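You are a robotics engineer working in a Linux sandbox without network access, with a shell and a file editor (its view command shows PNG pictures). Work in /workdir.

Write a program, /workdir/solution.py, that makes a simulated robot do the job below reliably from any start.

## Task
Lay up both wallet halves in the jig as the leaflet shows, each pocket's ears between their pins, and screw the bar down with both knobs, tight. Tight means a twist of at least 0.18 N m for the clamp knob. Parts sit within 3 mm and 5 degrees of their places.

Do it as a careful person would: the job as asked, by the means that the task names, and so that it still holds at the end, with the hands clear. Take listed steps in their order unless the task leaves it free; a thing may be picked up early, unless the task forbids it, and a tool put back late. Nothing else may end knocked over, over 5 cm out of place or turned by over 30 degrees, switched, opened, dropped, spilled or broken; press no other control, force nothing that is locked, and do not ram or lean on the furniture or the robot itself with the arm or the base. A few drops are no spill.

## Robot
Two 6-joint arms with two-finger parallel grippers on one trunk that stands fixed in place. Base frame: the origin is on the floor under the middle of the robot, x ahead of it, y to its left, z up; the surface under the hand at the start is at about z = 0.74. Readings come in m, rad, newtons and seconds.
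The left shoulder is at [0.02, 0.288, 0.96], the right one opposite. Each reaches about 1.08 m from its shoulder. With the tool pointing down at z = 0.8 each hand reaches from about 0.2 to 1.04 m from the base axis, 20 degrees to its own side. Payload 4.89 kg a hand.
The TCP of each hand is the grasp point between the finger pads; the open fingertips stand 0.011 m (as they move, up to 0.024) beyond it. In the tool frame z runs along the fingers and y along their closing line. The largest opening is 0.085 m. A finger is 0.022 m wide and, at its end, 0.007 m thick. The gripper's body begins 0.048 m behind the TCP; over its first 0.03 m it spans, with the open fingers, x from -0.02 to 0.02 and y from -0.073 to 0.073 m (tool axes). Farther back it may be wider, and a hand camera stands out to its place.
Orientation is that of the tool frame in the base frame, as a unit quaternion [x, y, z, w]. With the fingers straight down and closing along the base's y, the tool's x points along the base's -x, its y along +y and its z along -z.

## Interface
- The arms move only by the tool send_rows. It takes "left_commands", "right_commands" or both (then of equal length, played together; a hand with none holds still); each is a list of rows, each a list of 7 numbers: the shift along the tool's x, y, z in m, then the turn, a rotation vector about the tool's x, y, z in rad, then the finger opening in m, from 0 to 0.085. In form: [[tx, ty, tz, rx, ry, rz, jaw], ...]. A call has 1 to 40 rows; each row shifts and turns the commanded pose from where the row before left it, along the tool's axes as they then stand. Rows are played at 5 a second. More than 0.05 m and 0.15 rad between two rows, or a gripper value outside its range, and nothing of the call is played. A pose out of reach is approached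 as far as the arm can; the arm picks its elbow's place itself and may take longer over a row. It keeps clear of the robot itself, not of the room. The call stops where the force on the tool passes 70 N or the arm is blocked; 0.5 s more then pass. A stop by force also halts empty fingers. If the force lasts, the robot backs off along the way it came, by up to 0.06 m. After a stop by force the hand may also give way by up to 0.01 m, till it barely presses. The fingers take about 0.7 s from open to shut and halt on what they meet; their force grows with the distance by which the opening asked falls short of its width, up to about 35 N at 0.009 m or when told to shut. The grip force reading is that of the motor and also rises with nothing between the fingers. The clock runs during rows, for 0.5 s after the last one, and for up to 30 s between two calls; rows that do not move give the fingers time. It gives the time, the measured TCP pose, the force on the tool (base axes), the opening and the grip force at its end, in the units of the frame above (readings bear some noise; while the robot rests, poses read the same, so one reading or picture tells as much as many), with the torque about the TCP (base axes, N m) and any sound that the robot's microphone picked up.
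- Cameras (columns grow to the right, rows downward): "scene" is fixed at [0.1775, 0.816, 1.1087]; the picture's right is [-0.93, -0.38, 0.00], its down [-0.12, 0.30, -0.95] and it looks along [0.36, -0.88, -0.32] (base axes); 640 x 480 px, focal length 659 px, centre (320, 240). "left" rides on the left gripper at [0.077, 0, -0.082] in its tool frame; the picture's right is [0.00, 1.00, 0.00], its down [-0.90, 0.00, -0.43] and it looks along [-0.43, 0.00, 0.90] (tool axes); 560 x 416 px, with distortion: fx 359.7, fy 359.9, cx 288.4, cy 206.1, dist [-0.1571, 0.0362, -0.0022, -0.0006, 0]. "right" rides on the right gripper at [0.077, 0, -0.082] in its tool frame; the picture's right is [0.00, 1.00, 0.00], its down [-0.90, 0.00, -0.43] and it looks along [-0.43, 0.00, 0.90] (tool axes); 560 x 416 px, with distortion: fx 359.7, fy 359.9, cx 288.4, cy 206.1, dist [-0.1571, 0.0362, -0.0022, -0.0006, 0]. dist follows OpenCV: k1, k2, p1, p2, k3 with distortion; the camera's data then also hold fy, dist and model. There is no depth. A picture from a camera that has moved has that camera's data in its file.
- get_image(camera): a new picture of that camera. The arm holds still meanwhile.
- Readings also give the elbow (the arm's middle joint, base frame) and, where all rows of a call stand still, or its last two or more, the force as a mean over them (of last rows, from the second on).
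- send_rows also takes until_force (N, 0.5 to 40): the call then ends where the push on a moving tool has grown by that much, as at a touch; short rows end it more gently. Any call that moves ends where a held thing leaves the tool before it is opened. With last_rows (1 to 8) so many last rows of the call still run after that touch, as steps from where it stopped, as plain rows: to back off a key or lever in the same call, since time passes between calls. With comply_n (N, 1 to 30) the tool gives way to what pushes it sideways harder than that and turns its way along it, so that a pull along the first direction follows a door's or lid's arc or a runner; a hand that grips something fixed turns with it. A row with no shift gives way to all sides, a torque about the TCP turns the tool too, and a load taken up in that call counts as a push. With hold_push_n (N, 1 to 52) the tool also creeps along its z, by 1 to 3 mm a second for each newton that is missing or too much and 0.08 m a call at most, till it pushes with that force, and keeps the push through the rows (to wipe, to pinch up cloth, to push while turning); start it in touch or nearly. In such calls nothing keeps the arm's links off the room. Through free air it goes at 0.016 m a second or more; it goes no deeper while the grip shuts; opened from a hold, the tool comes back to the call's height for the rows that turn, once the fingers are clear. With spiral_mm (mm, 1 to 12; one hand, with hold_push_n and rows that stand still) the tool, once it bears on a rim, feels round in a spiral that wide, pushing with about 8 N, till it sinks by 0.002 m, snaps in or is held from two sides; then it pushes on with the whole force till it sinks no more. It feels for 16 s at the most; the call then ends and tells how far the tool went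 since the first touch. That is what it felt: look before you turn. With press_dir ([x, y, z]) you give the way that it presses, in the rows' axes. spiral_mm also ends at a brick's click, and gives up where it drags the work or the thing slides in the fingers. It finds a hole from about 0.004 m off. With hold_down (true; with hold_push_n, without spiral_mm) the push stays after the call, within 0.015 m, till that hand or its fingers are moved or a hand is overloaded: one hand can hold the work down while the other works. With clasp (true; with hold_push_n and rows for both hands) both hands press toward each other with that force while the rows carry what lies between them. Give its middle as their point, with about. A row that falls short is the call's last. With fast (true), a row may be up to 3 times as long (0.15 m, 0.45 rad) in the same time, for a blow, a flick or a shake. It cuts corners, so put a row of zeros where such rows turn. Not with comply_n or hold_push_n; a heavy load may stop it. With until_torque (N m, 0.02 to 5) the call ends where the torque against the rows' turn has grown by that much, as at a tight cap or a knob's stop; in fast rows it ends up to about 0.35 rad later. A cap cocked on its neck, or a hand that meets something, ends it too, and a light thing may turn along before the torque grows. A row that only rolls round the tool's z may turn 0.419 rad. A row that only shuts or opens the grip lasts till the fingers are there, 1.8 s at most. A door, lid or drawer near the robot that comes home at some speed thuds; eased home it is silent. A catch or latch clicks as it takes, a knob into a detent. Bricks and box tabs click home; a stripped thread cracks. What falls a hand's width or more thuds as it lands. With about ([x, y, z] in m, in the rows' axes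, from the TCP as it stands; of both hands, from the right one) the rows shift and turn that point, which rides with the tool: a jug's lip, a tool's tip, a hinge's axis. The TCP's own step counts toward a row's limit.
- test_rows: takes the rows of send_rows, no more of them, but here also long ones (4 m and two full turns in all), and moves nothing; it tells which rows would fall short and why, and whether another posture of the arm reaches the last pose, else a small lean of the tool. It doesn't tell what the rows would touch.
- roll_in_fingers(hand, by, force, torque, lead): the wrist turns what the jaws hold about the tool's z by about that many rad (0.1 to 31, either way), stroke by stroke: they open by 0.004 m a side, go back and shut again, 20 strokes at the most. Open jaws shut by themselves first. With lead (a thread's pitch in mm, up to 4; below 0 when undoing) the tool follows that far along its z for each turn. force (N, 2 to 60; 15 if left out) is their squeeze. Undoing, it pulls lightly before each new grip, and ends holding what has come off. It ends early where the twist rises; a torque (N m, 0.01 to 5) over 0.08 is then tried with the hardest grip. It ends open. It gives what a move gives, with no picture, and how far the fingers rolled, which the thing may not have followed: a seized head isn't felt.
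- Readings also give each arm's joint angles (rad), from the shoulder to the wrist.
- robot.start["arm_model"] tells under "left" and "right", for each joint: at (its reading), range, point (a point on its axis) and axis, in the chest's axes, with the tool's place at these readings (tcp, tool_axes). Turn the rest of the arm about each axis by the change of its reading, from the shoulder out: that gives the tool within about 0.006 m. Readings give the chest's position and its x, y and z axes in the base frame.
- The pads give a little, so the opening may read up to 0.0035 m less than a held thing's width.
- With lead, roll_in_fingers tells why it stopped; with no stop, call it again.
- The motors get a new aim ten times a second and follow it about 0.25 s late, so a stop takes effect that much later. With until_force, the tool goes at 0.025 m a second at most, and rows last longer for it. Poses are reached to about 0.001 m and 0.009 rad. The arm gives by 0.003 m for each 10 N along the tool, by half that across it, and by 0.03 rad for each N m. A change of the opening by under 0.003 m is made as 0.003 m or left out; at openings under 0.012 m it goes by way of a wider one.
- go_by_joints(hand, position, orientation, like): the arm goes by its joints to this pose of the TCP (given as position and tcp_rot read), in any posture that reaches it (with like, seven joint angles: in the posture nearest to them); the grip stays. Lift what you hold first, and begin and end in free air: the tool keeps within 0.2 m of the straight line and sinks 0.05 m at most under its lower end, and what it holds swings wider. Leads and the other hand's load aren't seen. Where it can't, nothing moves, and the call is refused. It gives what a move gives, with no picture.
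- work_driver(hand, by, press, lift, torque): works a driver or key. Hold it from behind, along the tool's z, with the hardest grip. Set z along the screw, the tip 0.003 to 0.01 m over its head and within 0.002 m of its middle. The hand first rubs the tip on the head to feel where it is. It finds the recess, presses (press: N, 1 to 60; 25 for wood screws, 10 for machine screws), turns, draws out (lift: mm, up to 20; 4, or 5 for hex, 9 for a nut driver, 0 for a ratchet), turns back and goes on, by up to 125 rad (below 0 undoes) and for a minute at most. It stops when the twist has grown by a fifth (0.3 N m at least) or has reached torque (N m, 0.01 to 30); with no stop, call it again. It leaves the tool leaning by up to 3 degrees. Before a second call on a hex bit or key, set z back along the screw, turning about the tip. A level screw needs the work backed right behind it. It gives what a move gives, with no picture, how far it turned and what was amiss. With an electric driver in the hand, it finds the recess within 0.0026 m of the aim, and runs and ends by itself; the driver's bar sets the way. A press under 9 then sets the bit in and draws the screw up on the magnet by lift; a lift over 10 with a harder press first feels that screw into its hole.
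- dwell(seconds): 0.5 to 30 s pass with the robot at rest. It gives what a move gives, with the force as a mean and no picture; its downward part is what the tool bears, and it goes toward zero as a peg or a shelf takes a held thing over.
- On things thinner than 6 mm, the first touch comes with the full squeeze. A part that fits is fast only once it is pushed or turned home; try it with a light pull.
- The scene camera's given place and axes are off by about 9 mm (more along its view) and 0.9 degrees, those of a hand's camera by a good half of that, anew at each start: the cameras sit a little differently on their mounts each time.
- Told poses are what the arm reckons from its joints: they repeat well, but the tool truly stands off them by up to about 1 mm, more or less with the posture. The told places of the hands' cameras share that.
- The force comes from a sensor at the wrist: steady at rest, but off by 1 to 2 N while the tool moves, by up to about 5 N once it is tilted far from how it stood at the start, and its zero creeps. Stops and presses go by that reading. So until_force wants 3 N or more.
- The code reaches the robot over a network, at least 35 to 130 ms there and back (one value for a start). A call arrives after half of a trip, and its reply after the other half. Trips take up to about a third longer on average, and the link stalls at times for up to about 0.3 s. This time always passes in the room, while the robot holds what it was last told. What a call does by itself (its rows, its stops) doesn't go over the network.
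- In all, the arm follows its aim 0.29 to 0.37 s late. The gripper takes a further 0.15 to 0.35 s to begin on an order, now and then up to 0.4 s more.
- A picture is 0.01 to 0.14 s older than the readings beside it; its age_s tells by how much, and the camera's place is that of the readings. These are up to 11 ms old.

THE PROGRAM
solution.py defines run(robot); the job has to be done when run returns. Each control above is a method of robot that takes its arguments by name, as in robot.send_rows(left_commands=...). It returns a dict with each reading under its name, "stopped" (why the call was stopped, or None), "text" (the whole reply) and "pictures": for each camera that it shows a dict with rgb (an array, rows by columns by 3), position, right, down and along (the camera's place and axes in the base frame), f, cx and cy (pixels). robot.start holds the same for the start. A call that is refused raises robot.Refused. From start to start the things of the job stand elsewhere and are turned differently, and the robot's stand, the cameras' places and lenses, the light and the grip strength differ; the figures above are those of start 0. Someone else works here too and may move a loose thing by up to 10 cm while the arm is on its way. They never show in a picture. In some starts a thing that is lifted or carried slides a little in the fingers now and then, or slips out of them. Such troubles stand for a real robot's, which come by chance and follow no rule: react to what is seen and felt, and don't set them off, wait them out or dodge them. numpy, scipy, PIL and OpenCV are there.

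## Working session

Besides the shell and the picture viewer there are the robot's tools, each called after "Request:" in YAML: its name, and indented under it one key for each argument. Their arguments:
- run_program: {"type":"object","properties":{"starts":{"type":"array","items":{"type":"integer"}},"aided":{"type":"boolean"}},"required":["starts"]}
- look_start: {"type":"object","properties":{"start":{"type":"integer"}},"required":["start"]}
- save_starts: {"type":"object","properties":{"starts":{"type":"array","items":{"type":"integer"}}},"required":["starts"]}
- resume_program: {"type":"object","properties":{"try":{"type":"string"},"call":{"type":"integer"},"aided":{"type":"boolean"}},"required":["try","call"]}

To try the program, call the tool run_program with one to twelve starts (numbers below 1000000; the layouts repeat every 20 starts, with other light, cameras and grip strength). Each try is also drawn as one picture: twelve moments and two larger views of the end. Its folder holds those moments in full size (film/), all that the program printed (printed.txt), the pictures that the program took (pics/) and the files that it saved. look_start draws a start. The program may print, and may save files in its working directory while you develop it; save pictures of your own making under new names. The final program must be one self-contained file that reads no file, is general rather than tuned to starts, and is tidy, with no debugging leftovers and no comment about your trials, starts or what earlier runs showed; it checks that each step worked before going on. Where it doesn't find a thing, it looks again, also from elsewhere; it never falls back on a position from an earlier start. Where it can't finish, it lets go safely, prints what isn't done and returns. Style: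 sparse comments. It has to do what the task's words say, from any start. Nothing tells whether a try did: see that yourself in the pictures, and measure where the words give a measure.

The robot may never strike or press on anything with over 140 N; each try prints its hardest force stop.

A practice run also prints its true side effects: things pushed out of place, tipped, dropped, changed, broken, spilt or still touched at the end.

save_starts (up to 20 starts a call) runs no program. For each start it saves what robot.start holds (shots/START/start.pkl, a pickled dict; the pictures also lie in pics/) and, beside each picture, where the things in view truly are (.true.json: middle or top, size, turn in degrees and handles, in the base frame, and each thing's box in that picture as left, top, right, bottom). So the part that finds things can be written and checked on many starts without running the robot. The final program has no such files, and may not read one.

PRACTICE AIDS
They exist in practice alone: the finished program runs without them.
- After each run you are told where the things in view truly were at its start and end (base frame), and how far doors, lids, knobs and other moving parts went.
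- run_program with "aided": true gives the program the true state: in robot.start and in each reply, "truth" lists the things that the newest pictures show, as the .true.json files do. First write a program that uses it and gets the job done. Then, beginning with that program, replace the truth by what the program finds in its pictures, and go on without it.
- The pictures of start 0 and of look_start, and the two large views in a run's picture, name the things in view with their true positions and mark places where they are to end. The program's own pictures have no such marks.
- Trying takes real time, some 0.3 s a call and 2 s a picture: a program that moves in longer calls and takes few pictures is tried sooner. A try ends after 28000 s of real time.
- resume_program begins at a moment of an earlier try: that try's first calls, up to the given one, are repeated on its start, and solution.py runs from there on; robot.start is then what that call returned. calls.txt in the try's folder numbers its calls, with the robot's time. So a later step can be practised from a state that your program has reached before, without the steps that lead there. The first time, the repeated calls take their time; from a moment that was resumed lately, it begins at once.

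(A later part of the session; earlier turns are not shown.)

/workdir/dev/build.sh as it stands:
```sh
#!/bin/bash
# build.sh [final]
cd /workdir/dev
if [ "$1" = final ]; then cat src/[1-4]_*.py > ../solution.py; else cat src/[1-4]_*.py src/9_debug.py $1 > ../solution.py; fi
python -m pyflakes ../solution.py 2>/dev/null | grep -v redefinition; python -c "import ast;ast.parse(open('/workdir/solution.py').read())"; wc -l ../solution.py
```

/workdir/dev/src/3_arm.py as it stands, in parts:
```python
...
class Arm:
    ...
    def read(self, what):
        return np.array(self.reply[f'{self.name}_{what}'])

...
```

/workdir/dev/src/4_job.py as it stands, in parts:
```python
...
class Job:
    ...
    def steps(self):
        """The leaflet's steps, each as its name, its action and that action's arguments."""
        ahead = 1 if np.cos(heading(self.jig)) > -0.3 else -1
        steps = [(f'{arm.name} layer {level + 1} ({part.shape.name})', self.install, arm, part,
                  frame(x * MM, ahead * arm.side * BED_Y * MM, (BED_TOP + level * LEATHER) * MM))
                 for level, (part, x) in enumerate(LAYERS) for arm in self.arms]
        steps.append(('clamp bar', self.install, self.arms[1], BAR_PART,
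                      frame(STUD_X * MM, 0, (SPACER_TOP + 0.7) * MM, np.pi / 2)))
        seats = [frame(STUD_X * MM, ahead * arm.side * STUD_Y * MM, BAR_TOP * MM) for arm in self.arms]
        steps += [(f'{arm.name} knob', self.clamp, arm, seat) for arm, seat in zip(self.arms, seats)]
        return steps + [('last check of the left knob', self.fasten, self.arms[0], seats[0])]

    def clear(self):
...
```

Request:
resume_program:
  try: "019_start42"
  call: 104
  aided: true

```text
start 42: the program ran to its end; ended at 288 s after 51 calls; force stops 0; side effects: none; picture: runs/021_start42/film.png
truly, at the start (base frame, m): wallet jig middle [0.725, 0.02, 0.77], turned -90.0 degrees; black lining middle [0.726, 0.421, 0.759], turned -91.0 degrees; tan skived pocket middle [0.591, 0.321, 0.759], turned -91.0 degrees; natural skived pocket middle [0.589, 0.219, 0.759], turned -91.0 degrees; tan skived pocket middle [0.592, 0.423, 0.759], turned -91.0 degrees; red tooled pocket middle [0.704, 0.319, 0.759], turned -91.0 degrees; black lining middle [0.719, -0.408, 0.759], turned -89.0 degrees; tan skived pocket middle [0.585, -0.412, 0.759], turned -89.0 degrees; natural skived pocket middle [0.58, -0.208, 0.759], turned -89.0 degrees; tan skived pocket middle [0.583, -0.31, 0.759], turned -89.0 degrees; red tooled pocket middle [0.697, -0.307, 0.759], turned -89.0 degrees; clamp bar middle [0.823, -0.304, 0.757], turned -89.0 degrees; clamp knob middle [0.703, 0.217, 0.757], turned -91.0 degrees; clamp knob middle [0.694, -0.205, 0.757], turned -89.0 degrees; parts board middle [0.692, 0.319, 0.749], turned -91.0 degrees; parts board middle [0.685, -0.307, 0.749], turned -89.0 degrees
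truly, at the end (base frame, m): wallet jig middle [0.725, 0.02, 0.77], turned -90.0 degrees; black lining middle [0.522, -0.03, 0.741], turned -93.0 degrees; tan skived pocket middle [0.591, 0.321, 0.759], turned -91.0 degrees; natural skived pocket middle [0.589, 0.219, 0.759], turned -91.0 degrees; tan skived pocket middle [0.516, 0.066, 0.741], turned -99.0 degrees; red tooled pocket middle [0.704, 0.319, 0.759], turned -91.0 degrees; black lining middle [0.719, -0.408, 0.759], turned -89.0 degrees; tan skived pocket middle [0.585, -0.412, 0.759], turned -89.0 degrees; natural skived pocket middle [0.58, -0.208, 0.759], turned -89.0 degrees; tan skived pocket middle [0.583, -0.31, 0.759], turned -89.0 degrees; red tooled pocket middle [0.697, -0.307, 0.759], turned -89.0 degrees; clamp bar middle [0.823, -0.304, 0.757], turned -89.0 degrees; clamp knob middle [0.703, 0.217, 0.757], turned -91.0 degrees; clamp knob middle [0.694, -0.205, 0.757], turned -89.0 degrees; parts board middle [0.685, -0.307, 0.749], turned -89.0 degrees; parts board middle [0.692, 0.319, 0.749], turned -91.0 degrees
 1.2  7.2] [-0.03 -0.04  0.03] 0.0649 1.5
[19 235s] gripped [ 0.5023 -0.0247  0.7606] [-0.2  2.2 12.1] [-0.37  0.01  0.03] 0.0556 11.0
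[20 236s]   ROBOT send_rows ['stopped in row 6 (left hand): the held thing left the tool; the commanded pose is now the measured one'] [0.5014, -0.0242, 0.7715] [-0.4, 0.8, -0.1] 0.0571
[20 236s] lifted [ 0.5014 -0.0242  0.7715] [-0.4  0.8 -0.1] [-0.1  -0.06  0.  ] 0.0571 0.0
[23 239s]   fit run (524.9 -28.7 740.0|y-3.17 p0.00 r0.00) q0.70/98 inhand (22.6 -3.0 -58.2|y-0.04 p-0.12 r-0.79)   TRUE err [ 0.9 -1.7 -0.2] yaw -93.0 tilt 0
[24 242s] --- 2 1 1 [ 0.5018 -0.027   0.7622] [0.  0.5 0.3] [-0.08  0.    0.03] 0.064 0.1
[25 244s] pressed [ 0.5016 -0.027   0.7585] [-0.6  0.8  2.9] [-0.09 -0.08  0.02] 0.064 0.2
[26 245s] gripped [ 0.5018 -0.0273  0.7597] [-0.3 -1.   4.8] [-0.16  0.   -0.02] 0.0588 2.5
[27 247s] lifted [ 0.5012 -0.0268  0.7776] [ 0.  -0.3 -0.7] [ 0.04 -0.01  0.  ] 0.058 0.1
[30 250s]   fit run (524.6 -29.0 740.0|y-3.11 p0.00 r-0.00) q0.69/96 inhand (22.2 0.5 -58.4|y0.04 p-0.25 r1.05)   TRUE err [ 0.6 -2.  -0.2] yaw -93.0 tilt 0
[31 252s] --- 2 1 -1 [ 0.5017 -0.0269  0.7625] [ 0.1 -0.2  0.2] [0.02 0.02 0.03] 0.064 0.1
[32 254s] pressed [ 0.5021 -0.0272  0.7584] [-0.3 -0.1  2.7] [ 0.05 -0.06  0.04] 0.064 0.1
[33 256s] gripped [ 0.5019 -0.027   0.7597] [-0.1  1.   5.9] [0.06 0.06 0.03] 0.0588 1.9
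[34 258s] lifted [ 0.5012 -0.0269  0.7781] [ 0.2  0.  -0.3] [-0.02  0.02  0.  ] 0.0584 0.1
[37 260s]   fit run (523.6 -30.6 740.0|y-3.07 p0.00 r0.00) q0.69/97 inhand (21.6 -1.2 -58.4|y0.07 p-0.14 r-0.37)   TRUE err [ 0.6 -1.6 -0.2] yaw -93.0 tilt 0
[38 263s] --- 2 0 0.5 [ 0.5006 -0.029   0.7629] [ 0.4  0.3 -0.1] [-0.05  0.06  0.04] 0.064 0.1
[39 265s] pressed [ 0.501  -0.0288  0.7587] [-0.5 -0.3  0.8] [ 0.05 -0.06  0.03] 0.0645 0.0
[40 266s] gripped [ 0.501  -0.0296  0.7603] [-0.1  0.   2.3] [-0.13 -0.01  0.02] 0.0584 0.7
[41 268s] lifted [ 0.5005 -0.0284  0.7785] [ 0.  -0.7 -0.3] [0.09 0.   0.  ] 0.0584 0.1
[44 271s]   fit run (523.2 -30.8 740.0|y-2.94 p0.00 r0.00) q0.67/94 inhand (22.2 0.0 -58.2|y0.22 p-0.27 r0.44)   TRUE err [ 0.2 -1.8 -0.2] yaw -93.0 tilt 0
[45 273s] --- 2 0 -0.5 [ 0.5009 -0.0288  0.7623] [ 0.4 -0.2  0.5] [0.01 0.05 0.03] 0.0645 0.0
[46 275s] pressed [ 0.5007 -0.0289  0.7586] [ 0.5 -0.2 -0.1] [0.03 0.06 0.04] 0.0645 0.0
[47 276s] gripped [ 0.5008 -0.0286  0.76  ] [-0.2 -0.2  3.1] [ 0.02 -0.02  0.02] 0.0584 1.1
[48 279s] lifted [ 0.5007 -0.0287  0.7788] [ 0.4  0.5 -0.5] [-0.08  0.06  0.01] 0.0584 0.2
```

```bash
cd /workdir; cut -c1-230 runs/021_start42/printed.txt | grep -v "changed by as much"
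```

```text
[2 207s]   fit run (525.2 -22.5 740.0|y-3.81 p0.00 r0.00) q0.66/94 inhand (20.9 -0.1 -57.8|y-0.27 p-0.20 r0.02)   TRUE err [ 1.2 -1.5 -0.2] yaw -94.0 tilt 0
[3 209s] --- 1.5 2 0 [ 0.5023 -0.0206  0.762 ] [ 0.4 -0.5  0.4] [0.07 0.05 0.04] 0.0645 0.1
[4 211s] pressed [ 0.5026 -0.0206  0.7578] [-1.7  0.8  4.5] [ 0.01 -0.05  0.05] 0.0645 0.7
[5 212s] gripped [ 0.5031 -0.0208  0.7598] [0.2 0.9 9.5] [-0.31  0.01  0.03] 0.0575 4.2
[6 215s] lifted [ 0.5018 -0.0205  0.7758] [0. 0. 0.] [-0.01  0.    0.01] 0.0596 0.0
[9 218s]   fit run (524.7 -24.3 740.0|y-3.36 p0.00 r0.00) q0.66/94 inhand (22.2 -1.6 -57.5|y0.62 p-0.06 r-0.04)   TRUE err [ 0.7 -1.3 -0.2] yaw -93.0 tilt 0
[10 220s] --- 1.5 4 0 [ 0.5012 -0.0224  0.7619] [0.  0.1 0.1] [-0.01  0.    0.03] 0.0649 0.0
[11 223s] pressed [ 0.5016 -0.0236  0.7587] [-4.5 -1.1 11.2] [ 0.02  0.05 -0.01] 0.0611 3.5
[12 224s] gripped [ 0.5025 -0.0235  0.7595] [-2.1  0.2 13. ] [-0.15  0.05  0.01] 0.0584 7.8
[13 226s]   ROBOT send_rows ['stopped in row 6 (left hand): the held thing left the tool; the commanded pose is now the measured one'] [0.5014, -0.0226, 0.7686] [0.1, -0.2, -0.6] 0.0575
[13 226s] lifted [ 0.5014 -0.0226  0.7686] [ 0.1 -0.2 -0.6] [0.02 0.03 0.01] 0.0575 0.2
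[16 228s]   fit run (524.8 -26.3 740.0|y-3.20 p0.00 r0.00) q0.69/96 inhand (22.5 -1.7 -58.4|y-0.12 p-0.14 r-0.09)   TRUE err [ 0.8 -2.3 -0.2] yaw -93.0 tilt 0
[17 231s] --- 3 3 0 [ 0.5017 -0.024   0.762 ] [-0.2  0.1  0. ] [-0.02 -0.05  0.03] 0.0645 0.0
[18 233s] pressed [ 0.5017 -0.024   0.7577] [-2.1  1.2  7.2] [-0.03 -0.04  0.03] 0.0649 1.5
[19 235s] gripped [ 0.5023 -0.0247  0.7606] [-0.2  2.2 12.1] [-0.37  0.01  0.03] 0.0556 11.0
[20 236s]   ROBOT send_rows ['stopped in row 6 (left hand): the held thing left the tool; the commanded pose is now the measured one'] [0.5014, -0.0242, 0.7715] [-0.4, 0.8, -0.1] 0.0571
[20 236s] lifted [ 0.5014 -0.0242  0.7715] [-0.4  0.8 -0.1] [-0.1  -0.06  0.  ] 0.0571 0.0
[23 239s]   fit run (524.9 -28.7 740.0|y-3.17 p0.00 r0.00) q0.70/98 inhand (22.6 -3.0 -58.2|y-0.04 p-0.12 r-0.79)   TRUE err [ 0.9 -1.7 -0.2] yaw -93.0 tilt 0
[24 242s] --- 2 1 1 [ 0.5018 -0.027   0.7622] [0.  0.5 0.3] [-0.08  0.    0.03] 0.064 0.1
[25 244s] pressed [ 0.5016 -0.027   0.7585] [-0.6  0.8  2.9] [-0.09 -0.08  0.02] 0.064 0.2
[26 245s] gripped [ 0.5018 -0.0273  0.7597] [-0.3 -1.   4.8] [-0.16  0.   -0.02] 0.0588 2.5
[27 247s] lifted [ 0.5012 -0.0268  0.7776] [ 0.  -0.3 -0.7] [ 0.04 -0.01  0.  ] 0.058 0.1
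[30 250s]   fit run (524.6 -29.0 740.0|y-3.11 p0.00 r-0.00) q0.69/96 inhand (22.2 0.5 -58.4|y0.04 p-0.25 r1.05)   TRUE err [ 0.6 -2.  -0.2] yaw -93.0 tilt 0
[31 252s] --- 2 1 -1 [ 0.5017 -0.0269  0.7625] [ 0.1 -0.2  0.2] [0.02 0.02 0.03] 0.064 0.1
[32 254s] pressed [ 0.5021 -0.0272  0.7584] [-0.3 -0.1  2.7] [ 0.05 -0.06  0.04] 0.064 0.1
[33 256s] gripped [ 0.5019 -0.027   0.7597] [-0.1  1.   5.9] [0.06 0.06 0.03] 0.0588 1.9
[34 258s] lifted [ 0.5012 -0.0269  0.7781] [ 0.2  0.  -0.3] [-0.02  0.02  0.  ] 0.0584 0.1
[37 260s]   fit run (523.6 -30.6 740.0|y-3.07 p0.00 r0.00) q0.69/97 inhand (21.6 -1.2 -58.4|y0.07 p-0.14 r-0.37)   TRUE err [ 0.6 -1.6 -0.2] yaw -93.0 tilt 0
[38 263s] --- 2 0 0.5 [ 0.5006 -0.029   0.7629] [ 0.4  0.3 -0.1] [-0.05  0.06  0.04] 0.064 0.1
[39 265s] pressed [ 0.501  -0.0288  0.7587] [-0.5 -0.3  0.8] [ 0.05 -0.06  0.03] 0.0645 0.0
[40 266s] gripped [ 0.501  -0.0296  0.7603] [-0.1  0.   2.3] [-0.13 -0.01  0.02] 0.0584 0.7
[41 268s] lifted [ 0.5005 -0.0284  0.7785] [ 0.  -0.7 -0.3] [0.09 0.   0.  ] 0.0584 0.1
[44 271s]   fit run (523.2 -30.8 740.0|y-2.94 p0.00 r0.00) q0.67/94 inhand (22.2 0.0 -58.2|y0.22 p-0.27 r0.44)   TRUE err [ 0.2 -1.8 -0.2] yaw -93.0 tilt 0
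[45 273s] --- 2 0 -0.5 [ 0.5009 -0.0288  0.7623] [ 0.4 -0.2  0.5] [0.01 0.05 0.03] 0.0645 0.0
[46 275s] pressed [ 0.5007 -0.0289  0.7586] [ 0.5 -0.2 -0.1] [0.03 0.06 0.04] 0.0645 0.0
[47 276s] gripped [ 0.5008 -0.0286  0.76  ] [-0.2 -0.2  3.1] [ 0.02 -0.02  0.02] 0.0584 1.1
[48 279s] lifted [ 0.5007 -0.0287  0.7788] [ 0.4  0.5 -0.5] [-0.08  0.06  0.01] 0.0584 0.2
```

```bash
cd /workdir && python - <<'E'
p='dev/src/4_job.py'; s=open(p).read()
s=s.replace("""        steps += [(f'{arm.name} knob', self.clamp, arm, seat) for arm, seat in zip(self.arms, seats)]
        return steps + [('last check of the left knob', self.fasten, self.arms[0], seats[0])]
""","""        return steps + [(f'{arm.name} knob', self.clamp, arm, seat) for arm, seat in zip(self.arms, seats)]
""")
open(p,'w').write(s)
E
dev/build.sh
```

```text
935 ../solution.py
```

Request:
run_program:
  starts: [50,51,53,54,55,56,57,58,59,60,61,64]
  aided: true

```text
start 50: the program ran to its end; ended at 961 s after 342 calls; force stops 0; side effects: none; picture: runs/022_start50/film.png
truly, at the start (base frame, m): wallet jig middle [0.575, 0.02, 0.77], turned -90.0 degrees; black lining middle [0.568, 0.433, 0.759], turned -89.0 degrees; tan skived pocket middle [0.435, 0.329, 0.759], turned -89.0 degrees; natural skived pocket middle [0.437, 0.227, 0.759], turned -89.0 degrees; tan skived pocket middle [0.434, 0.431, 0.759], turned -89.0 degrees; red tooled pocket middle [0.549, 0.331, 0.759], turned -89.0 degrees; black lining middle [0.569, -0.412, 0.759], turned -86.0 degrees; tan skived pocket middle [0.436, -0.422, 0.759], turned -86.0 degrees; natural skived pocket middle [0.42, -0.218, 0.759], turned -86.0 degrees; tan skived pocket middle [0.428, -0.32, 0.759], turned -86.0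 degrees; red tooled pocket middle [0.542, -0.311, 0.759], turned -86.0 degrees; clamp bar middle [0.667, -0.302, 0.757], turned -86.0 degrees; clamp knob middle [0.551, 0.229, 0.757], turned -89.0 degrees; clamp knob middle [0.521, -0.204, 0.757], turned 119.0 degrees; parts board middle [0.53, -0.312, 0.749], turned -86.0 degrees; parts board middle [0.537, 0.331, 0.749], turned -89.0 degrees
truly, at the end (base frame, m): wallet jig middle [0.574, 0.021, 0.77], turned -90.0 degrees; black lining middle [0.576, 0.076, 0.768], turned -90.0 degrees; tan skived pocket middle [0.557, 0.077, 0.773], turned -90.0 degrees; natural skived pocket middle [0.572, 0.077, 0.771], turned -90.0 degrees; tan skived pocket middle [0.586, 0.076, 0.769], turned -90.0 degrees; red tooled pocket middle [0.548, 0.076, 0.774], turned -90.0 degrees; black lining middle [0.576, -0.036, 0.768], turned -90.0 degrees; tan skived pocket middle [0.586, -0.035, 0.769], turned -90.0 degrees; natural skived pocket middle [0.572, -0.035, 0.771], turned -90.0 degrees; tan skived pocket middle [0.558, -0.036, 0.773], turned -90.0 degrees; red tooled pocket middle [0.548, -0.035, 0.774], turned -90.0 degrees; clamp bar middle [0.552, 0.02, 0.783], turned -90.0 degrees; clamp knob middle [0.552, 0.131, 0.799], turned -120.0 degrees; clamp knob middle [0.552, -0.089, 0.799], turned 103.0 degrees; parts board middle [0.53, -0.312, 0.749], turned -86.0 degrees; parts board middle [0.537, 0.331, 0.749], turned -89.0 degrees
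UE err [-1.7 -0.1 -0.1] yaw 119.0 tilt 0
[319 743s]   fit align (553.1 -88.7 839.6|y0.14 p-0.22 r-0.20) q0.89/47 inhand (0.1 0.3 -26.9|y0.56 p0.11 r-0.15)   TRUE err [-0.9 -0.7 -0.4] yaw 135.0 tilt 1
[319 743s]   jig (573.6 20.7 740.0|y0.02 p-0.09 r-0.01) q0.75/127
[321 745s]   fit align (552.0 -89.7 804.1|y0.42 p-0.38 r-0.08) q0.85/45 inhand (0.1 0.2 -26.6|y0.33 p-0.05 r-0.02)   TRUE err [-1.1 -0.7  0.1] yaw 135.0 tilt 0
[321 745s]   jig (573.4 20.4 740.3|y0.08 p-0.00 r-0.01) q0.85/80
[324 748s]   fit insert (551.9 -89.8 797.5|y0.08 p-0.17 r0.18) q0.85/45 inhand (0.1 0.2 -26.6|y0.02 p-0.39 r0.14)   TRUE err [-1.1 -0.8  0.5] yaw 135.0 tilt 0
[324 748s]   inserted [ 0.5522 -0.0892  0.8239] [-2.4 -0.3  3.4] 0.028
[328 754s]   fit inspect (552.1 -89.7 797.3|y0.16 p0.48 r0.42) q0.90/58 inhand (1.1 -0.3 -81.3|y0.10 p0.28 r0.37)   TRUE err [-0.9 -0.7  0.3] yaw 135.0 tilt 0
[328 754s]   jig (573.9 20.5 740.1|y0.08 p-0.10 r-0.02) q0.75/158
[328 754s] INSPECT right knob (array([ 0.1, -0.2,  0.7,  7.5, 10.2,  1.5]), np.True_)
[330 755s]   fit inspect (551.9 -90.0 797.6|y-0.59 p0.03 r-0.81) q0.92/59 inhand (0.1 -1.2 -78.3|y-0.66 p-0.18 r-0.83)   TRUE err [-1.1 -0.9  0.6] yaw 135.0 tilt 0
[330 755s]   jig (573.7 20.4 740.1|y0.07 p-0.08 r-0.00) q0.75/161
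[330 755s] INSPECT right knob (array([  0.1,  -0.4,   3.5, -14. ,   1.9, -11.4]), np.True_)
[333 825s]   ROBOT roll_in_fingers ['fingers rolled: 14.992', 'strokes: 7'] [0.5527, -0.0895, 0.8226] [-0.5, 0.3, 1.1] 0.042
[334 879s]   ROBOT roll_in_fingers ['fingers rolled: 14.992', 'strokes: 6'] [0.5527, -0.0902, 0.8206] [-0.9, 0.5, 0.8] 0.042
[335 927s]   ROBOT roll_in_fingers ['fingers rolled: 8.081', 'strokes: 5', 'stopped: the twist at the wrist rose to the torque asked for'] [0.5524, -0.0893, 0.821] [-1.0, 0.8, 1.2] 0.042
[336 939s]   ROBOT roll_in_fingers ['fingers rolled: 0.0', 'strokes: 2', 'stopped: the twist at the wrist rose to the torque asked for'] [0.5523, -0.0893, 0.821] [-1.1, 1.0, 1.2] 0.042
[337 952s]   ROBOT roll_in_fingers ['fingers rolled: 0.0', 'strokes: 2', 'stopped: the twist at the wrist rose to the torque asked for'] [0.5523, -0.0892, 0.8209] [-0.7, 0.4, 0.8] 0.042
[340 956s]   fit inspect (551.0 -89.9 791.3|y12.63 p0.82 r-0.40) q0.88/57 inhand (-0.3 -0.5 -84.7|y12.50 p0.42 r-0.49)   TRUE err [-0.9 -0.8  0.3] yaw 103.0 tilt 0
[340 956s]   jig (573.3 20.3 740.2|y-0.20 p-0.08 r-0.01) q0.81/149
[340 956s] INSPECT right knob (array([  0.2,  -0.2,  -2.9,  -8.2,  14.8, 223.9]), np.True_)
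[342 961s] END

start 51: the program ran to its end; ended at 203 s after 92 calls; force stops 0; side effects: none; picture: runs/022_start51/film.png
truly, at the start (base frame, m): wallet jig middle [0.725, 0.02, 0.77], turned -90.0 degrees; black lining middle [0.73, 0.419, 0.759], turned -90.0 degrees; tan skived pocket middle [0.596, 0.317, 0.759], turned -90.0 degrees; natural skived pocket middle [0.596, 0.215, 0.759], turned -90.0 degrees; tan skived pocket middle [0.596, 0.419, 0.759], turned -90.0 degrees; red tooled pocket middle [0.71, 0.317, 0.759], turned -90.0 degrees; black lining middle [0.7, -0.404, 0.759], turned -92.0 degrees; tan skived pocket middle [0.566, -0.399, 0.759], turned -92.0 degrees; natural skived pocket middle [0.574, -0.195, 0.759], turned -92.0 degrees; tan skived pocket middle [0.57, -0.297, 0.759], turned -92.0 degrees; red tooled pocket middle [0.684, -0.301, 0.759], turned -92.0 degrees; clamp bar middle [0.81, -0.306, 0.757], turned -92.0 degrees; clamp knob middle [0.71, 0.215, 0.757], turned -90.0 degrees; clamp knob middle [0.688, -0.2, 0.757], turned -92.0 degrees; parts board middle [0.672, -0.301, 0.749], turned -92.0 degrees; parts board middle [0.698, 0.317, 0.749], turned -90.0 degrees
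truly, at the end (base frame, m): wallet jig middle [0.725, 0.02, 0.77], turned -90.0 degrees; black lining middle [0.728, 0.075, 0.768], turned -90.0 degrees; tan skived pocket middle [0.596, 0.317, 0.759], turned -90.0 degrees; natural skived pocket middle [0.596, 0.215, 0.759], turned -90.0 degrees; tan skived pocket middle [0.596, 0.419, 0.759], turned -90.0 degrees; red tooled pocket middle [0.71, 0.317, 0.759], turned -90.0 degrees; black lining middle [0.7, -0.404, 0.759], turned -92.0 degrees; tan skived pocket middle [0.566, -0.399, 0.759], turned -92.0 degrees; natural skived pocket middle [0.574, -0.195, 0.759], turned -92.0 degrees; tan skived pocket middle [0.57, -0.297, 0.759], turned -92.0 degrees; red tooled pocket middle [0.684, -0.301, 0.759], turned -92.0 degrees; clamp bar middle [0.81, -0.306, 0.757], turned -92.0 degrees; clamp knob middle [0.71, 0.215, 0.757], turned -90.0 degrees; clamp knob middle [0.688, -0.2, 0.757], turned -92.0 degrees; parts board middle [0.672, -0.301, 0.749], turned -92.0 degrees; parts board middle [0.698, 0.317, 0.749], turned -90.0 degrees

[66 145s] JIG True (723.2 20.6 740.0|y-0.03 p0.00 r0.00) best q0.79   TRUE err [-1.8  0.6  0. ] yaw -90.0 tilt 0
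[68 150s] FIND left lining (725.7 75.9 768.2|y0.27 p1.22 r-0.11) q0.96/122   TRUE err [-2.2  0.9  1. ] yaw -90.0 tilt 0
[70 155s]   fit look_closely (726.5 76.5 767.4|y-0.04 p0.37 r-0.22) q0.92/118 inhand (22.9 0.2 -61.5|y-0.49 p-0.79 r-0.23)   TRUE err [-1.5  1.6  0.2] yaw -90.0 tilt 0
[72 159s]   ROBOT send_rows ["stopped in row 9 (left hand): the force on the tool changed by as much as was asked; the commanded pose now lies on the row's line, as far along as the tool got"] [0.7057, 0.0752, 0.7876] [0.1, -1.0, 2.3] 0.0768
[72 159s] TROUBLE the fingers met something beside the lining
[75 164s] JIG True (723.2 20.9 740.0|y0.03 p-0.00 r0.00) best q0.84   TRUE err [-1.8  0.9  0. ] yaw -90.0 tilt 0
[77 170s] FIND left lining (725.6 75.8 768.1|y0.21 p1.37 r0.84) q0.96/122   TRUE err [-2.4  0.7  0.9] yaw -90.0 tilt 0
[79 174s]   fit look_closely (726.3 76.2 767.3|y-0.03 p0.34 r0.15) q0.94/121 inhand (23.5 -0.8 -60.7|y-0.01 p-0.98 r-0.84)   TRUE err [-1.7  1.2  0.1] yaw -90.0 tilt 0
[81 178s]   ROBOT send_rows ["stopped in row 9 (left hand): the force on the tool changed by as much as was asked; the commanded pose now lies on the row's line, as far along as the tool got"] [0.7056, 0.0756, 0.7878] [0.8, -0.8, 1.5] 0.0768
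[81 178s] TROUBLE the fingers met something beside the lining
[84 183s] JIG True (723.2 20.4 740.0|y-0.03 p0.00 r0.00) best q0.82   TRUE err [-1.8  0.4  0. ] yaw -90.0 tilt 0
[86 189s] FIND left lining (726.2 76.4 766.7|y0.18 p0.68 r0.28) q0.92/117   TRUE err [-1.8  1.4 -0.5] yaw -90.0 tilt 0
[88 193s]   fit look_closely (726.4 76.2 767.4|y-0.07 p0.30 r0.01) q0.96/122 inhand (22.7 -1.6 -59.8|y-0.08 p-0.31 r-0.61)   TRUE err [-1.6  1.2  0.2] yaw -90.0 tilt 0
[90 197s]   ROBOT send_rows ["stopped in row 6 (left hand): the force on the tool changed by as much as was asked; the commanded pose now lies on the row's line, as far along as the tool got"] [0.7055, 0.076, 0.799] [0.4, -1.6, -1.4] 0.0764
[90 197s] TROUBLE the fingers met something beside the lining
Stopped: the fingers met something beside the lining. Not done: left layer 1 (lining), right layer 1 (lining), left layer 2 (tan pocket), right layer 2 (tan pocket), left layer 3 (natural pocket), right layer 3 (natural pocket), left layer 4 (tan pocket), right layer 4 (tan pocket), left layer 5 (red pocket), right layer 5 (red pocket), clamp bar, left knob, right knob.
[92 203s] END

start 53: the program ran to its end; ended at 948 s after 342 calls; force stops 0; side effects: none; picture: runs/022_start53/film.png
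truly, at the start (base frame, m): wallet jig middle [0.575, 0.02, 0.77], turned -90.0 degrees; black lining middle [0.566, 0.419, 0.759], turned -90.0 degrees; tan skived pocket middle [0.432, 0.317, 0.759], turned -90.0 degrees; natural skived pocket middle [0.431, 0.215, 0.759], turned -90.0 degrees; tan skived pocket middle [0.432, 0.419, 0.759], turned -90.0 degrees; red tooled pocket middle [0.546, 0.317, 0.759], turned -90.0 degrees; black lining middle [0.578, -0.392, 0.759], turned -91.0 degrees; tan skived pocket middle [0.444, -0.39, 0.759], turned -91.0 degrees; natural skived pocket middle [0.447, -0.186, 0.759], turned -91.0 degrees; tan skived pocket middle [0.446, -0.288, 0.759], turned -91.0 degrees; red tooled pocket middle [0.56, -0.289, 0.759], turned -91.0 degrees; clamp bar middle [0.686, -0.291, 0.757], turned -91.0 degrees; clamp knob middle [0.545, 0.215, 0.757], turned -90.0 degrees; clamp knob middle [0.561, -0.187, 0.757], turned -91.0 degrees; parts board middle [0.548, -0.289, 0.749], turned -91.0 degrees; wallet leaflet middle [0.817, 0.021, 0.873], turned -90.0 degrees
truly, at the end (base frame, m): wallet jig middle [0.574, 0.02, 0.77], turned -90.0 degrees; black lining middle [0.576, 0.076, 0.768], turned -90.0 degrees; tan skived pocket middle [0.557, 0.074, 0.772], turned -89.0 degrees; natural skived pocket middle [0.571, 0.075, 0.771], turned -90.0 degrees; tan skived pocket middle [0.585, 0.075, 0.769], turned -90.0 degrees; red tooled pocket middle [0.547, 0.075, 0.774], turned -90.0 degrees; black lining middle [0.576, -0.036, 0.768], turned -90.0 degrees; tan skived pocket middle [0.586, -0.036, 0.769], turned -90.0 degrees; natural skived pocket middle [0.572, -0.036, 0.771], turned -90.0 degrees; tan skived pocket middle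 [0.557, -0.036, 0.773], turned -90.0 degrees; red tooled pocket middle [0.547, -0.036, 0.774], turned -90.0 degrees; clamp bar middle [0.552, 0.019, 0.783], turned -90.0 degrees; clamp knob middle [0.552, 0.13, 0.799], turned -120.0 degrees; clamp knob middle [0.552, -0.09, 0.799], turned -120.0 degrees; parts board middle [0.548, -0.289, 0.749], turned -91.0 degrees; parts board middle [0.534, 0.317, 0.749], turned -90.0 degrees
6/50 inhand (0.2 0.2 -27.0|y-0.23 p-0.23 r0.52)   TRUE err [-0.7 -1.4 -0. ] yaw -90.0 tilt 1
[319 737s]   jig (573.8 18.7 740.2|y-0.05 p-0.01 r-0.01) q0.78/118
[321 739s]   fit align (551.0 -90.9 804.3|y-0.23 p-0.17 r0.82) q0.86/50 inhand (0.2 0.2 -26.9|y-0.17 p-0.23 r0.96)   TRUE err [-1.  -1.   0.3] yaw -90.0 tilt 1
[321 739s]   jig (573.8 18.8 740.4|y-0.04 p0.03 r-0.00) q0.84/110
[323 743s]   ROBOT send_rows ["stopped in row 6 (right hand): the force on the tool changed by as much as was asked; the commanded pose now lies on the row's line, as far along as the tool got"] [0.5527, -0.0903, 0.8239] [0.0, 0.4, 0.1] 0.0289
[324 743s]   fit insert (551.5 -91.1 797.7|y0.08 p0.02 r0.10) q0.85/50 inhand (-0.0 0.2 -26.7|y0.16 p-0.35 r0.87)   TRUE err [-1.5 -1.1  0.7] yaw -90.0 tilt 0
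[324 743s]   inserted [ 0.5527 -0.0903  0.8239] [0.  0.4 0.1] 0.0289
[328 748s]   fit inspect (551.9 -90.9 797.1|y0.09 p0.07 r0.30) q0.90/58 inhand (0.6 0.2 -81.7|y0.15 p-0.04 r0.44)   TRUE err [-1.1 -1.   0.1] yaw -90.0 tilt 0
[328 748s]   jig (573.5 18.9 740.2|y-0.10 p0.03 r0.04) q0.83/172
[328 748s] INSPECT right knob (array([0.5, 0.2, 0.4, 4.4, 0.7, 3.3]), np.True_)
[330 750s]   fit inspect (552.1 -91.0 797.3|y0.15 p-0.41 r0.74) q0.92/59 inhand (0.6 0.3 -78.6|y0.22 p-0.52 r0.87)   TRUE err [-1.  -1.1  0.3] yaw -90.0 tilt 0
[330 750s]   jig (573.7 18.7 740.5|y-0.12 p-0.03 r0.02) q0.83/167
[330 750s] INSPECT right knob (array([ 0.6,  0.2,  2.9, 12.5, -6.6,  4.8]), np.True_)
[333 816s]   ROBOT roll_in_fingers ['fingers rolled: 14.992', 'strokes: 7'] [0.5529, -0.0909, 0.8229] [0.6, 0.5, -0.2] 0.044
[334 870s]   ROBOT roll_in_fingers ['fingers rolled: 14.992', 'strokes: 6'] [0.5524, -0.0909, 0.8208] [-0.3, -0.2, -0.3] 0.044
[335 916s]   ROBOT roll_in_fingers ['fingers rolled: 8.116', 'strokes: 5', 'stopped: the twist at the wrist rose to the torque asked for'] [0.5518, -0.0907, 0.8202] [0.1, 0.7, -0.6] 0.0435
[336 930s]   ROBOT roll_in_fingers ['fingers rolled: 0.593', 'strokes: 2'] [0.5516, -0.0905, 0.8202] [0.5, 0.2, 0.4] 0.0429
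[337 937s]   ROBOT roll_in_fingers ['fingers rolled: 0.593', 'strokes: 1'] [0.552, -0.0907, 0.8202] [-0.1, 0.3, -0.4] 0.0429
[340 943s]   fit inspect (550.9 -91.1 791.9|y14.35 p0.35 r0.19) q0.88/57 inhand (0.1 -0.4 -83.5|y14.92 p0.37 r-0.27)   TRUE err [-1.  -1.1  0.9] yaw -120.0 tilt 0
[340 943s]   jig (573.5 18.7 740.2|y-0.23 p-0.02 r0.03) q0.81/164
[340 943s] INSPECT right knob (array([ -0.1,   0.1,  -2.3,   2.1,   6.8, 254.4]), np.True_)
[342 948s] END

start 54: the program ran to its end; ended at 844 s after 359 calls; force stops 0; side effects: none; picture: runs/022_start54/film.png
truly, at the start (base frame, m): wallet jig middle [0.525, 0.02, 0.77], turned -90.0 degrees; black lining middle [0.52, 0.423, 0.759], turned -90.0 degrees; tan skived pocket middle [0.386, 0.321, 0.759], turned -90.0 degrees; natural skived pocket middle [0.386, 0.219, 0.759], turned -90.0 degrees; tan skived pocket middle [0.386, 0.423, 0.759], turned -90.0 degrees; red tooled pocket middle [0.5, 0.321, 0.759], turned -90.0 degrees; black lining middle [0.532, -0.387, 0.759], turned -90.0 degrees; tan skived pocket middle [0.398, -0.387, 0.759], turned -90.0 degrees; natural skived pocket middle [0.398, -0.183, 0.759], turned -90.0 degrees; tan skived pocket middle [0.398, -0.285, 0.759], turned -90.0 degrees; red tooled pocket middle [0.512, -0.285, 0.759], turned -90.0 degrees; clamp bar middle [0.638, -0.285, 0.757], turned -90.0 degrees; clamp knob middle [0.5, 0.219, 0.757], turned -90.0 degrees; clamp knob middle [0.512, -0.183, 0.757], turned -90.0 degrees; parts board middle [0.488, 0.321, 0.749], turned -90.0 degrees; wallet leaflet middle [0.781, -0.026, 0.873], turned -92.0 degrees
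truly, at the end (base frame, m): wallet jig middle [0.525, 0.021, 0.77], turned -90.0 degrees; black lining middle [0.527, 0.077, 0.768], turned -90.0 degrees; tan skived pocket middle [0.536, 0.077, 0.769], turned -90.0 degrees; natural skived pocket middle [0.521, 0.077, 0.771], turned -90.0 degrees; tan skived pocket middle [0.508, 0.077, 0.773], turned -90.0 degrees; red tooled pocket middle [0.498, 0.076, 0.774], turned -90.0 degrees; black lining middle [0.527, -0.035, 0.768], turned -90.0 degrees; tan skived pocket middle [0.536, -0.035, 0.769], turned -90.0 degrees; natural skived pocket middle [0.522, -0.035, 0.771], turned -90.0 degrees; tan skived pocket middle [0.508, -0.035, 0.773], turned -90.0 degrees; red tooled pocket middle [0.498, -0.035, 0.774], turned -90.0 degrees; clamp bar middle [0.503, 0.021, 0.783], turned -90.0 degrees; clamp knob middle [0.502, 0.131, 0.799], turned -124.0 degrees; clamp knob middle [0.539, -0.245, 0.757], turned -88.0 degrees; parts board middle [0.488, 0.321, 0.749], turned -90.0 degrees; parts board middle [0.5, -0.285, 0.749], turned -90.0 degrees
]   ROBOT send_rows ["stopped in row 9 (right hand): the force on the tool changed by as much as was asked; the commanded pose now lies on the row's line, as far along as the tool got"] [0.5389, -0.2448, 0.7801] [-0.3, 0.9, 1.6] 0.0441
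[330 773s] TROUBLE the fingers met something beside the knob
[333 779s] JIG True (525.2 21.5 740.0|y0.23 p-0.00 r0.00) best q0.54   TRUE err [0.2 0.5 0. ] yaw -90.0 tilt 0
[335 785s] FIND right knob (538.2 -240.5 753.5|y3.43 p0.26 r4.08) q0.92/59   TRUE err [-0.7  4.   4.5] yaw -88.0 tilt 0
[337 790s]   fit look_closely (540.2 -244.1 748.4|y2.36 p0.15 r0.28) q0.80/52 inhand (4.0 -7.7 -76.2|y-0.71 p-0.46 r-3.81)   TRUE err [ 1.3  0.9 -0.6] yaw -88.0 tilt 0
[339 795s]   ROBOT send_rows ["stopped in row 9 (right hand): the force on the tool changed by as much as was asked; the commanded pose now lies on the row's line, as far along as the tool got"] [0.539, -0.2446, 0.7802] [0.1, 0.5, 0.3] 0.0441
[339 795s] TROUBLE the fingers met something beside the knob
[342 801s] JIG True (525.5 21.5 740.0|y0.26 p-0.00 r0.00) best q0.89   TRUE err [0.5 0.5 0. ] yaw -90.0 tilt 0
[344 807s] FIND right knob (537.8 -239.3 754.5|y46.37 p-1.45 r3.85) q0.88/57   TRUE err [-0.9  5.2  5.5] yaw -88.0 tilt 0
[346 813s]   fit look_closely (540.1 -244.3 748.5|y2.33 p0.52 r-0.20) q0.80/52 inhand (4.2 -8.4 -77.1|y0.93 p-1.30 r-3.97)   TRUE err [ 1.1  0.7 -0.5] yaw -88.0 tilt 0
[348 817s]   ROBOT send_rows ["stopped in row 9 (right hand): the force on the tool changed by as much as was asked; the commanded pose now lies on the row's line, as far along as the tool got"] [0.5391, -0.2442, 0.7801] [0.3, 0.4, 0.7] 0.0441
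[348 817s] TROUBLE the fingers met something beside the knob
[351 823s] JIG True (525.3 21.2 740.0|y0.16 p-0.00 r0.00) best q0.87   TRUE err [0.3 0.2 0. ] yaw -90.0 tilt 0
[353 829s] FIND right knob (537.6 -239.7 754.1|y2.49 p1.70 r3.39) q0.93/60   TRUE err [-1.1  4.8  5.1] yaw -88.0 tilt 0
[355 834s]   fit look_closely (539.9 -244.1 748.4|y2.23 p0.71 r-0.30) q0.78/51 inhand (4.2 -6.7 -77.8|y-0.37 p-0.89 r-3.56)   TRUE err [ 1.   0.9 -0.6] yaw -88.0 tilt 0
[357 839s]   ROBOT send_rows ["stopped in row 9 (right hand): the force on the tool changed by as much as was asked; the commanded pose now lies on the row's line, as far along as the tool got"] [0.5388, -0.2456, 0.78] [-0.4, -0.3, 1.0] 0.0441
[357 839s] TROUBLE the fingers met something beside the knob
Stopped: the fingers met something beside the knob. Not done: right knob.
[359 844s] END

start 55: the program ran to its end; ended at 980 s after 340 calls; force stops 0; side effects: none; picture: runs/022_start55/film.png
truly, at the start (base frame, m): wallet jig middle [0.625, 0.02, 0.77], turned -90.0 degrees; black lining middle [0.628, 0.431, 0.759], turned -94.0 degrees; tan skived pocket middle [0.487, 0.339, 0.759], turned -94.0 degrees; natural skived pocket middle [0.479, 0.238, 0.759], turned -94.0 degrees; tan skived pocket middle [0.494, 0.441, 0.759], turned -94.0 degrees; red tooled pocket middle [0.6, 0.331, 0.759], turned -94.0 degrees; black lining middle [0.61, -0.406, 0.759], turned -91.0 degrees; tan skived pocket middle [0.476, -0.403, 0.759], turned -91.0 degrees; natural skived pocket middle [0.481, -0.199, 0.759], turned -91.0 degrees; tan skived pocket middle [0.478, -0.301, 0.759], turned -91.0 degrees; red tooled pocket middle [0.592, -0.303, 0.759], turned -91.0 degrees; clamp bar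 middle [0.718, -0.306, 0.757], turned -91.0 degrees; clamp knob middle [0.593, 0.229, 0.757], turned -94.0 degrees; clamp knob middle [0.595, -0.201, 0.757], turned -91.0 degrees; parts board middle [0.58, -0.303, 0.749], turned -91.0 degrees; parts board middle [0.589, 0.332, 0.749], turned -94.0 degrees
truly, at the end (base frame, m): wallet jig middle [0.625, 0.02, 0.77], turned -90.0 degrees; black lining middle [0.627, 0.076, 0.768], turned -90.0 degrees; tan skived pocket middle [0.608, 0.076, 0.773], turned -90.0 degrees; natural skived pocket middle [0.622, 0.076, 0.771], turned -90.0 degrees; tan skived pocket middle [0.636, 0.076, 0.769], turned -90.0 degrees; red tooled pocket middle [0.598, 0.076, 0.774], turned -90.0 degrees; black lining middle [0.626, -0.035, 0.768], turned -90.0 degrees; tan skived pocket middle [0.607, -0.037, 0.772], turned -89.0 degrees; natural skived pocket middle [0.621, -0.037, 0.771], turned -90.0 degrees; tan skived pocket middle [0.635, -0.037, 0.769], turned -90.0 degrees; red tooled pocket middle [0.597, -0.036, 0.774], turned -90.0 degrees; clamp bar middle [0.603, 0.02, 0.783], turned -90.0 degrees; clamp knob middle [0.603, 0.13, 0.799], turned -124.0 degrees; clamp knob middle [0.602, -0.09, 0.799], turned -126.0 degrees; parts board middle [0.58, -0.303, 0.749], turned -91.0 degrees; parts board middle [0.589, 0.332, 0.749], turned -94.0 degrees
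(625.4 21.6 740.1|y-0.09 p0.03 r0.02) q0.78/115
[319 763s]   fit align (602.8 -88.6 804.1|y0.01 p0.16 r0.03) q0.88/45 inhand (-0.8 0.3 -26.5|y-0.01 p-0.12 r-0.25)   TRUE err [0.8 1.4 0.1] yaw -90.0 tilt 1
[319 763s]   jig (625.5 21.6 740.4|y-0.09 p0.00 r-0.03) q0.85/99
[321 767s]   ROBOT send_rows ["stopped in row 6 (right hand): the force on the tool changed by as much as was asked; the commanded pose now lies on the row's line, as far along as the tool got"] [0.6037, -0.0898, 0.8236] [0.1, 0.7, 1.1] 0.0288
[322 767s]   fit insert (603.1 -88.3 797.5|y0.06 p-0.24 r0.37) q0.93/50 inhand (-0.7 0.3 -26.6|y0.02 p-0.50 r0.03)   TRUE err [0.  1.7 0.5] yaw -90.0 tilt 0
[322 767s]   inserted [ 0.6037 -0.0898  0.8236] [0.1 0.7 1.1] 0.0288
[326 772s]   fit inspect (603.2 -88.3 797.3|y-0.11 p0.22 r0.95) q0.92/59 inhand (-0.3 0.1 -81.8|y-0.14 p-0.04 r0.60)   TRUE err [0.2 1.6 0.3] yaw -90.0 tilt 0
[326 772s]   jig (625.2 21.4 740.2|y-0.16 p-0.02 r0.00) q0.79/144
[326 772s] INSPECT right knob (array([ 0.2,  0.2,  0.6, 16.6,  4.1,  0.9]), np.True_)
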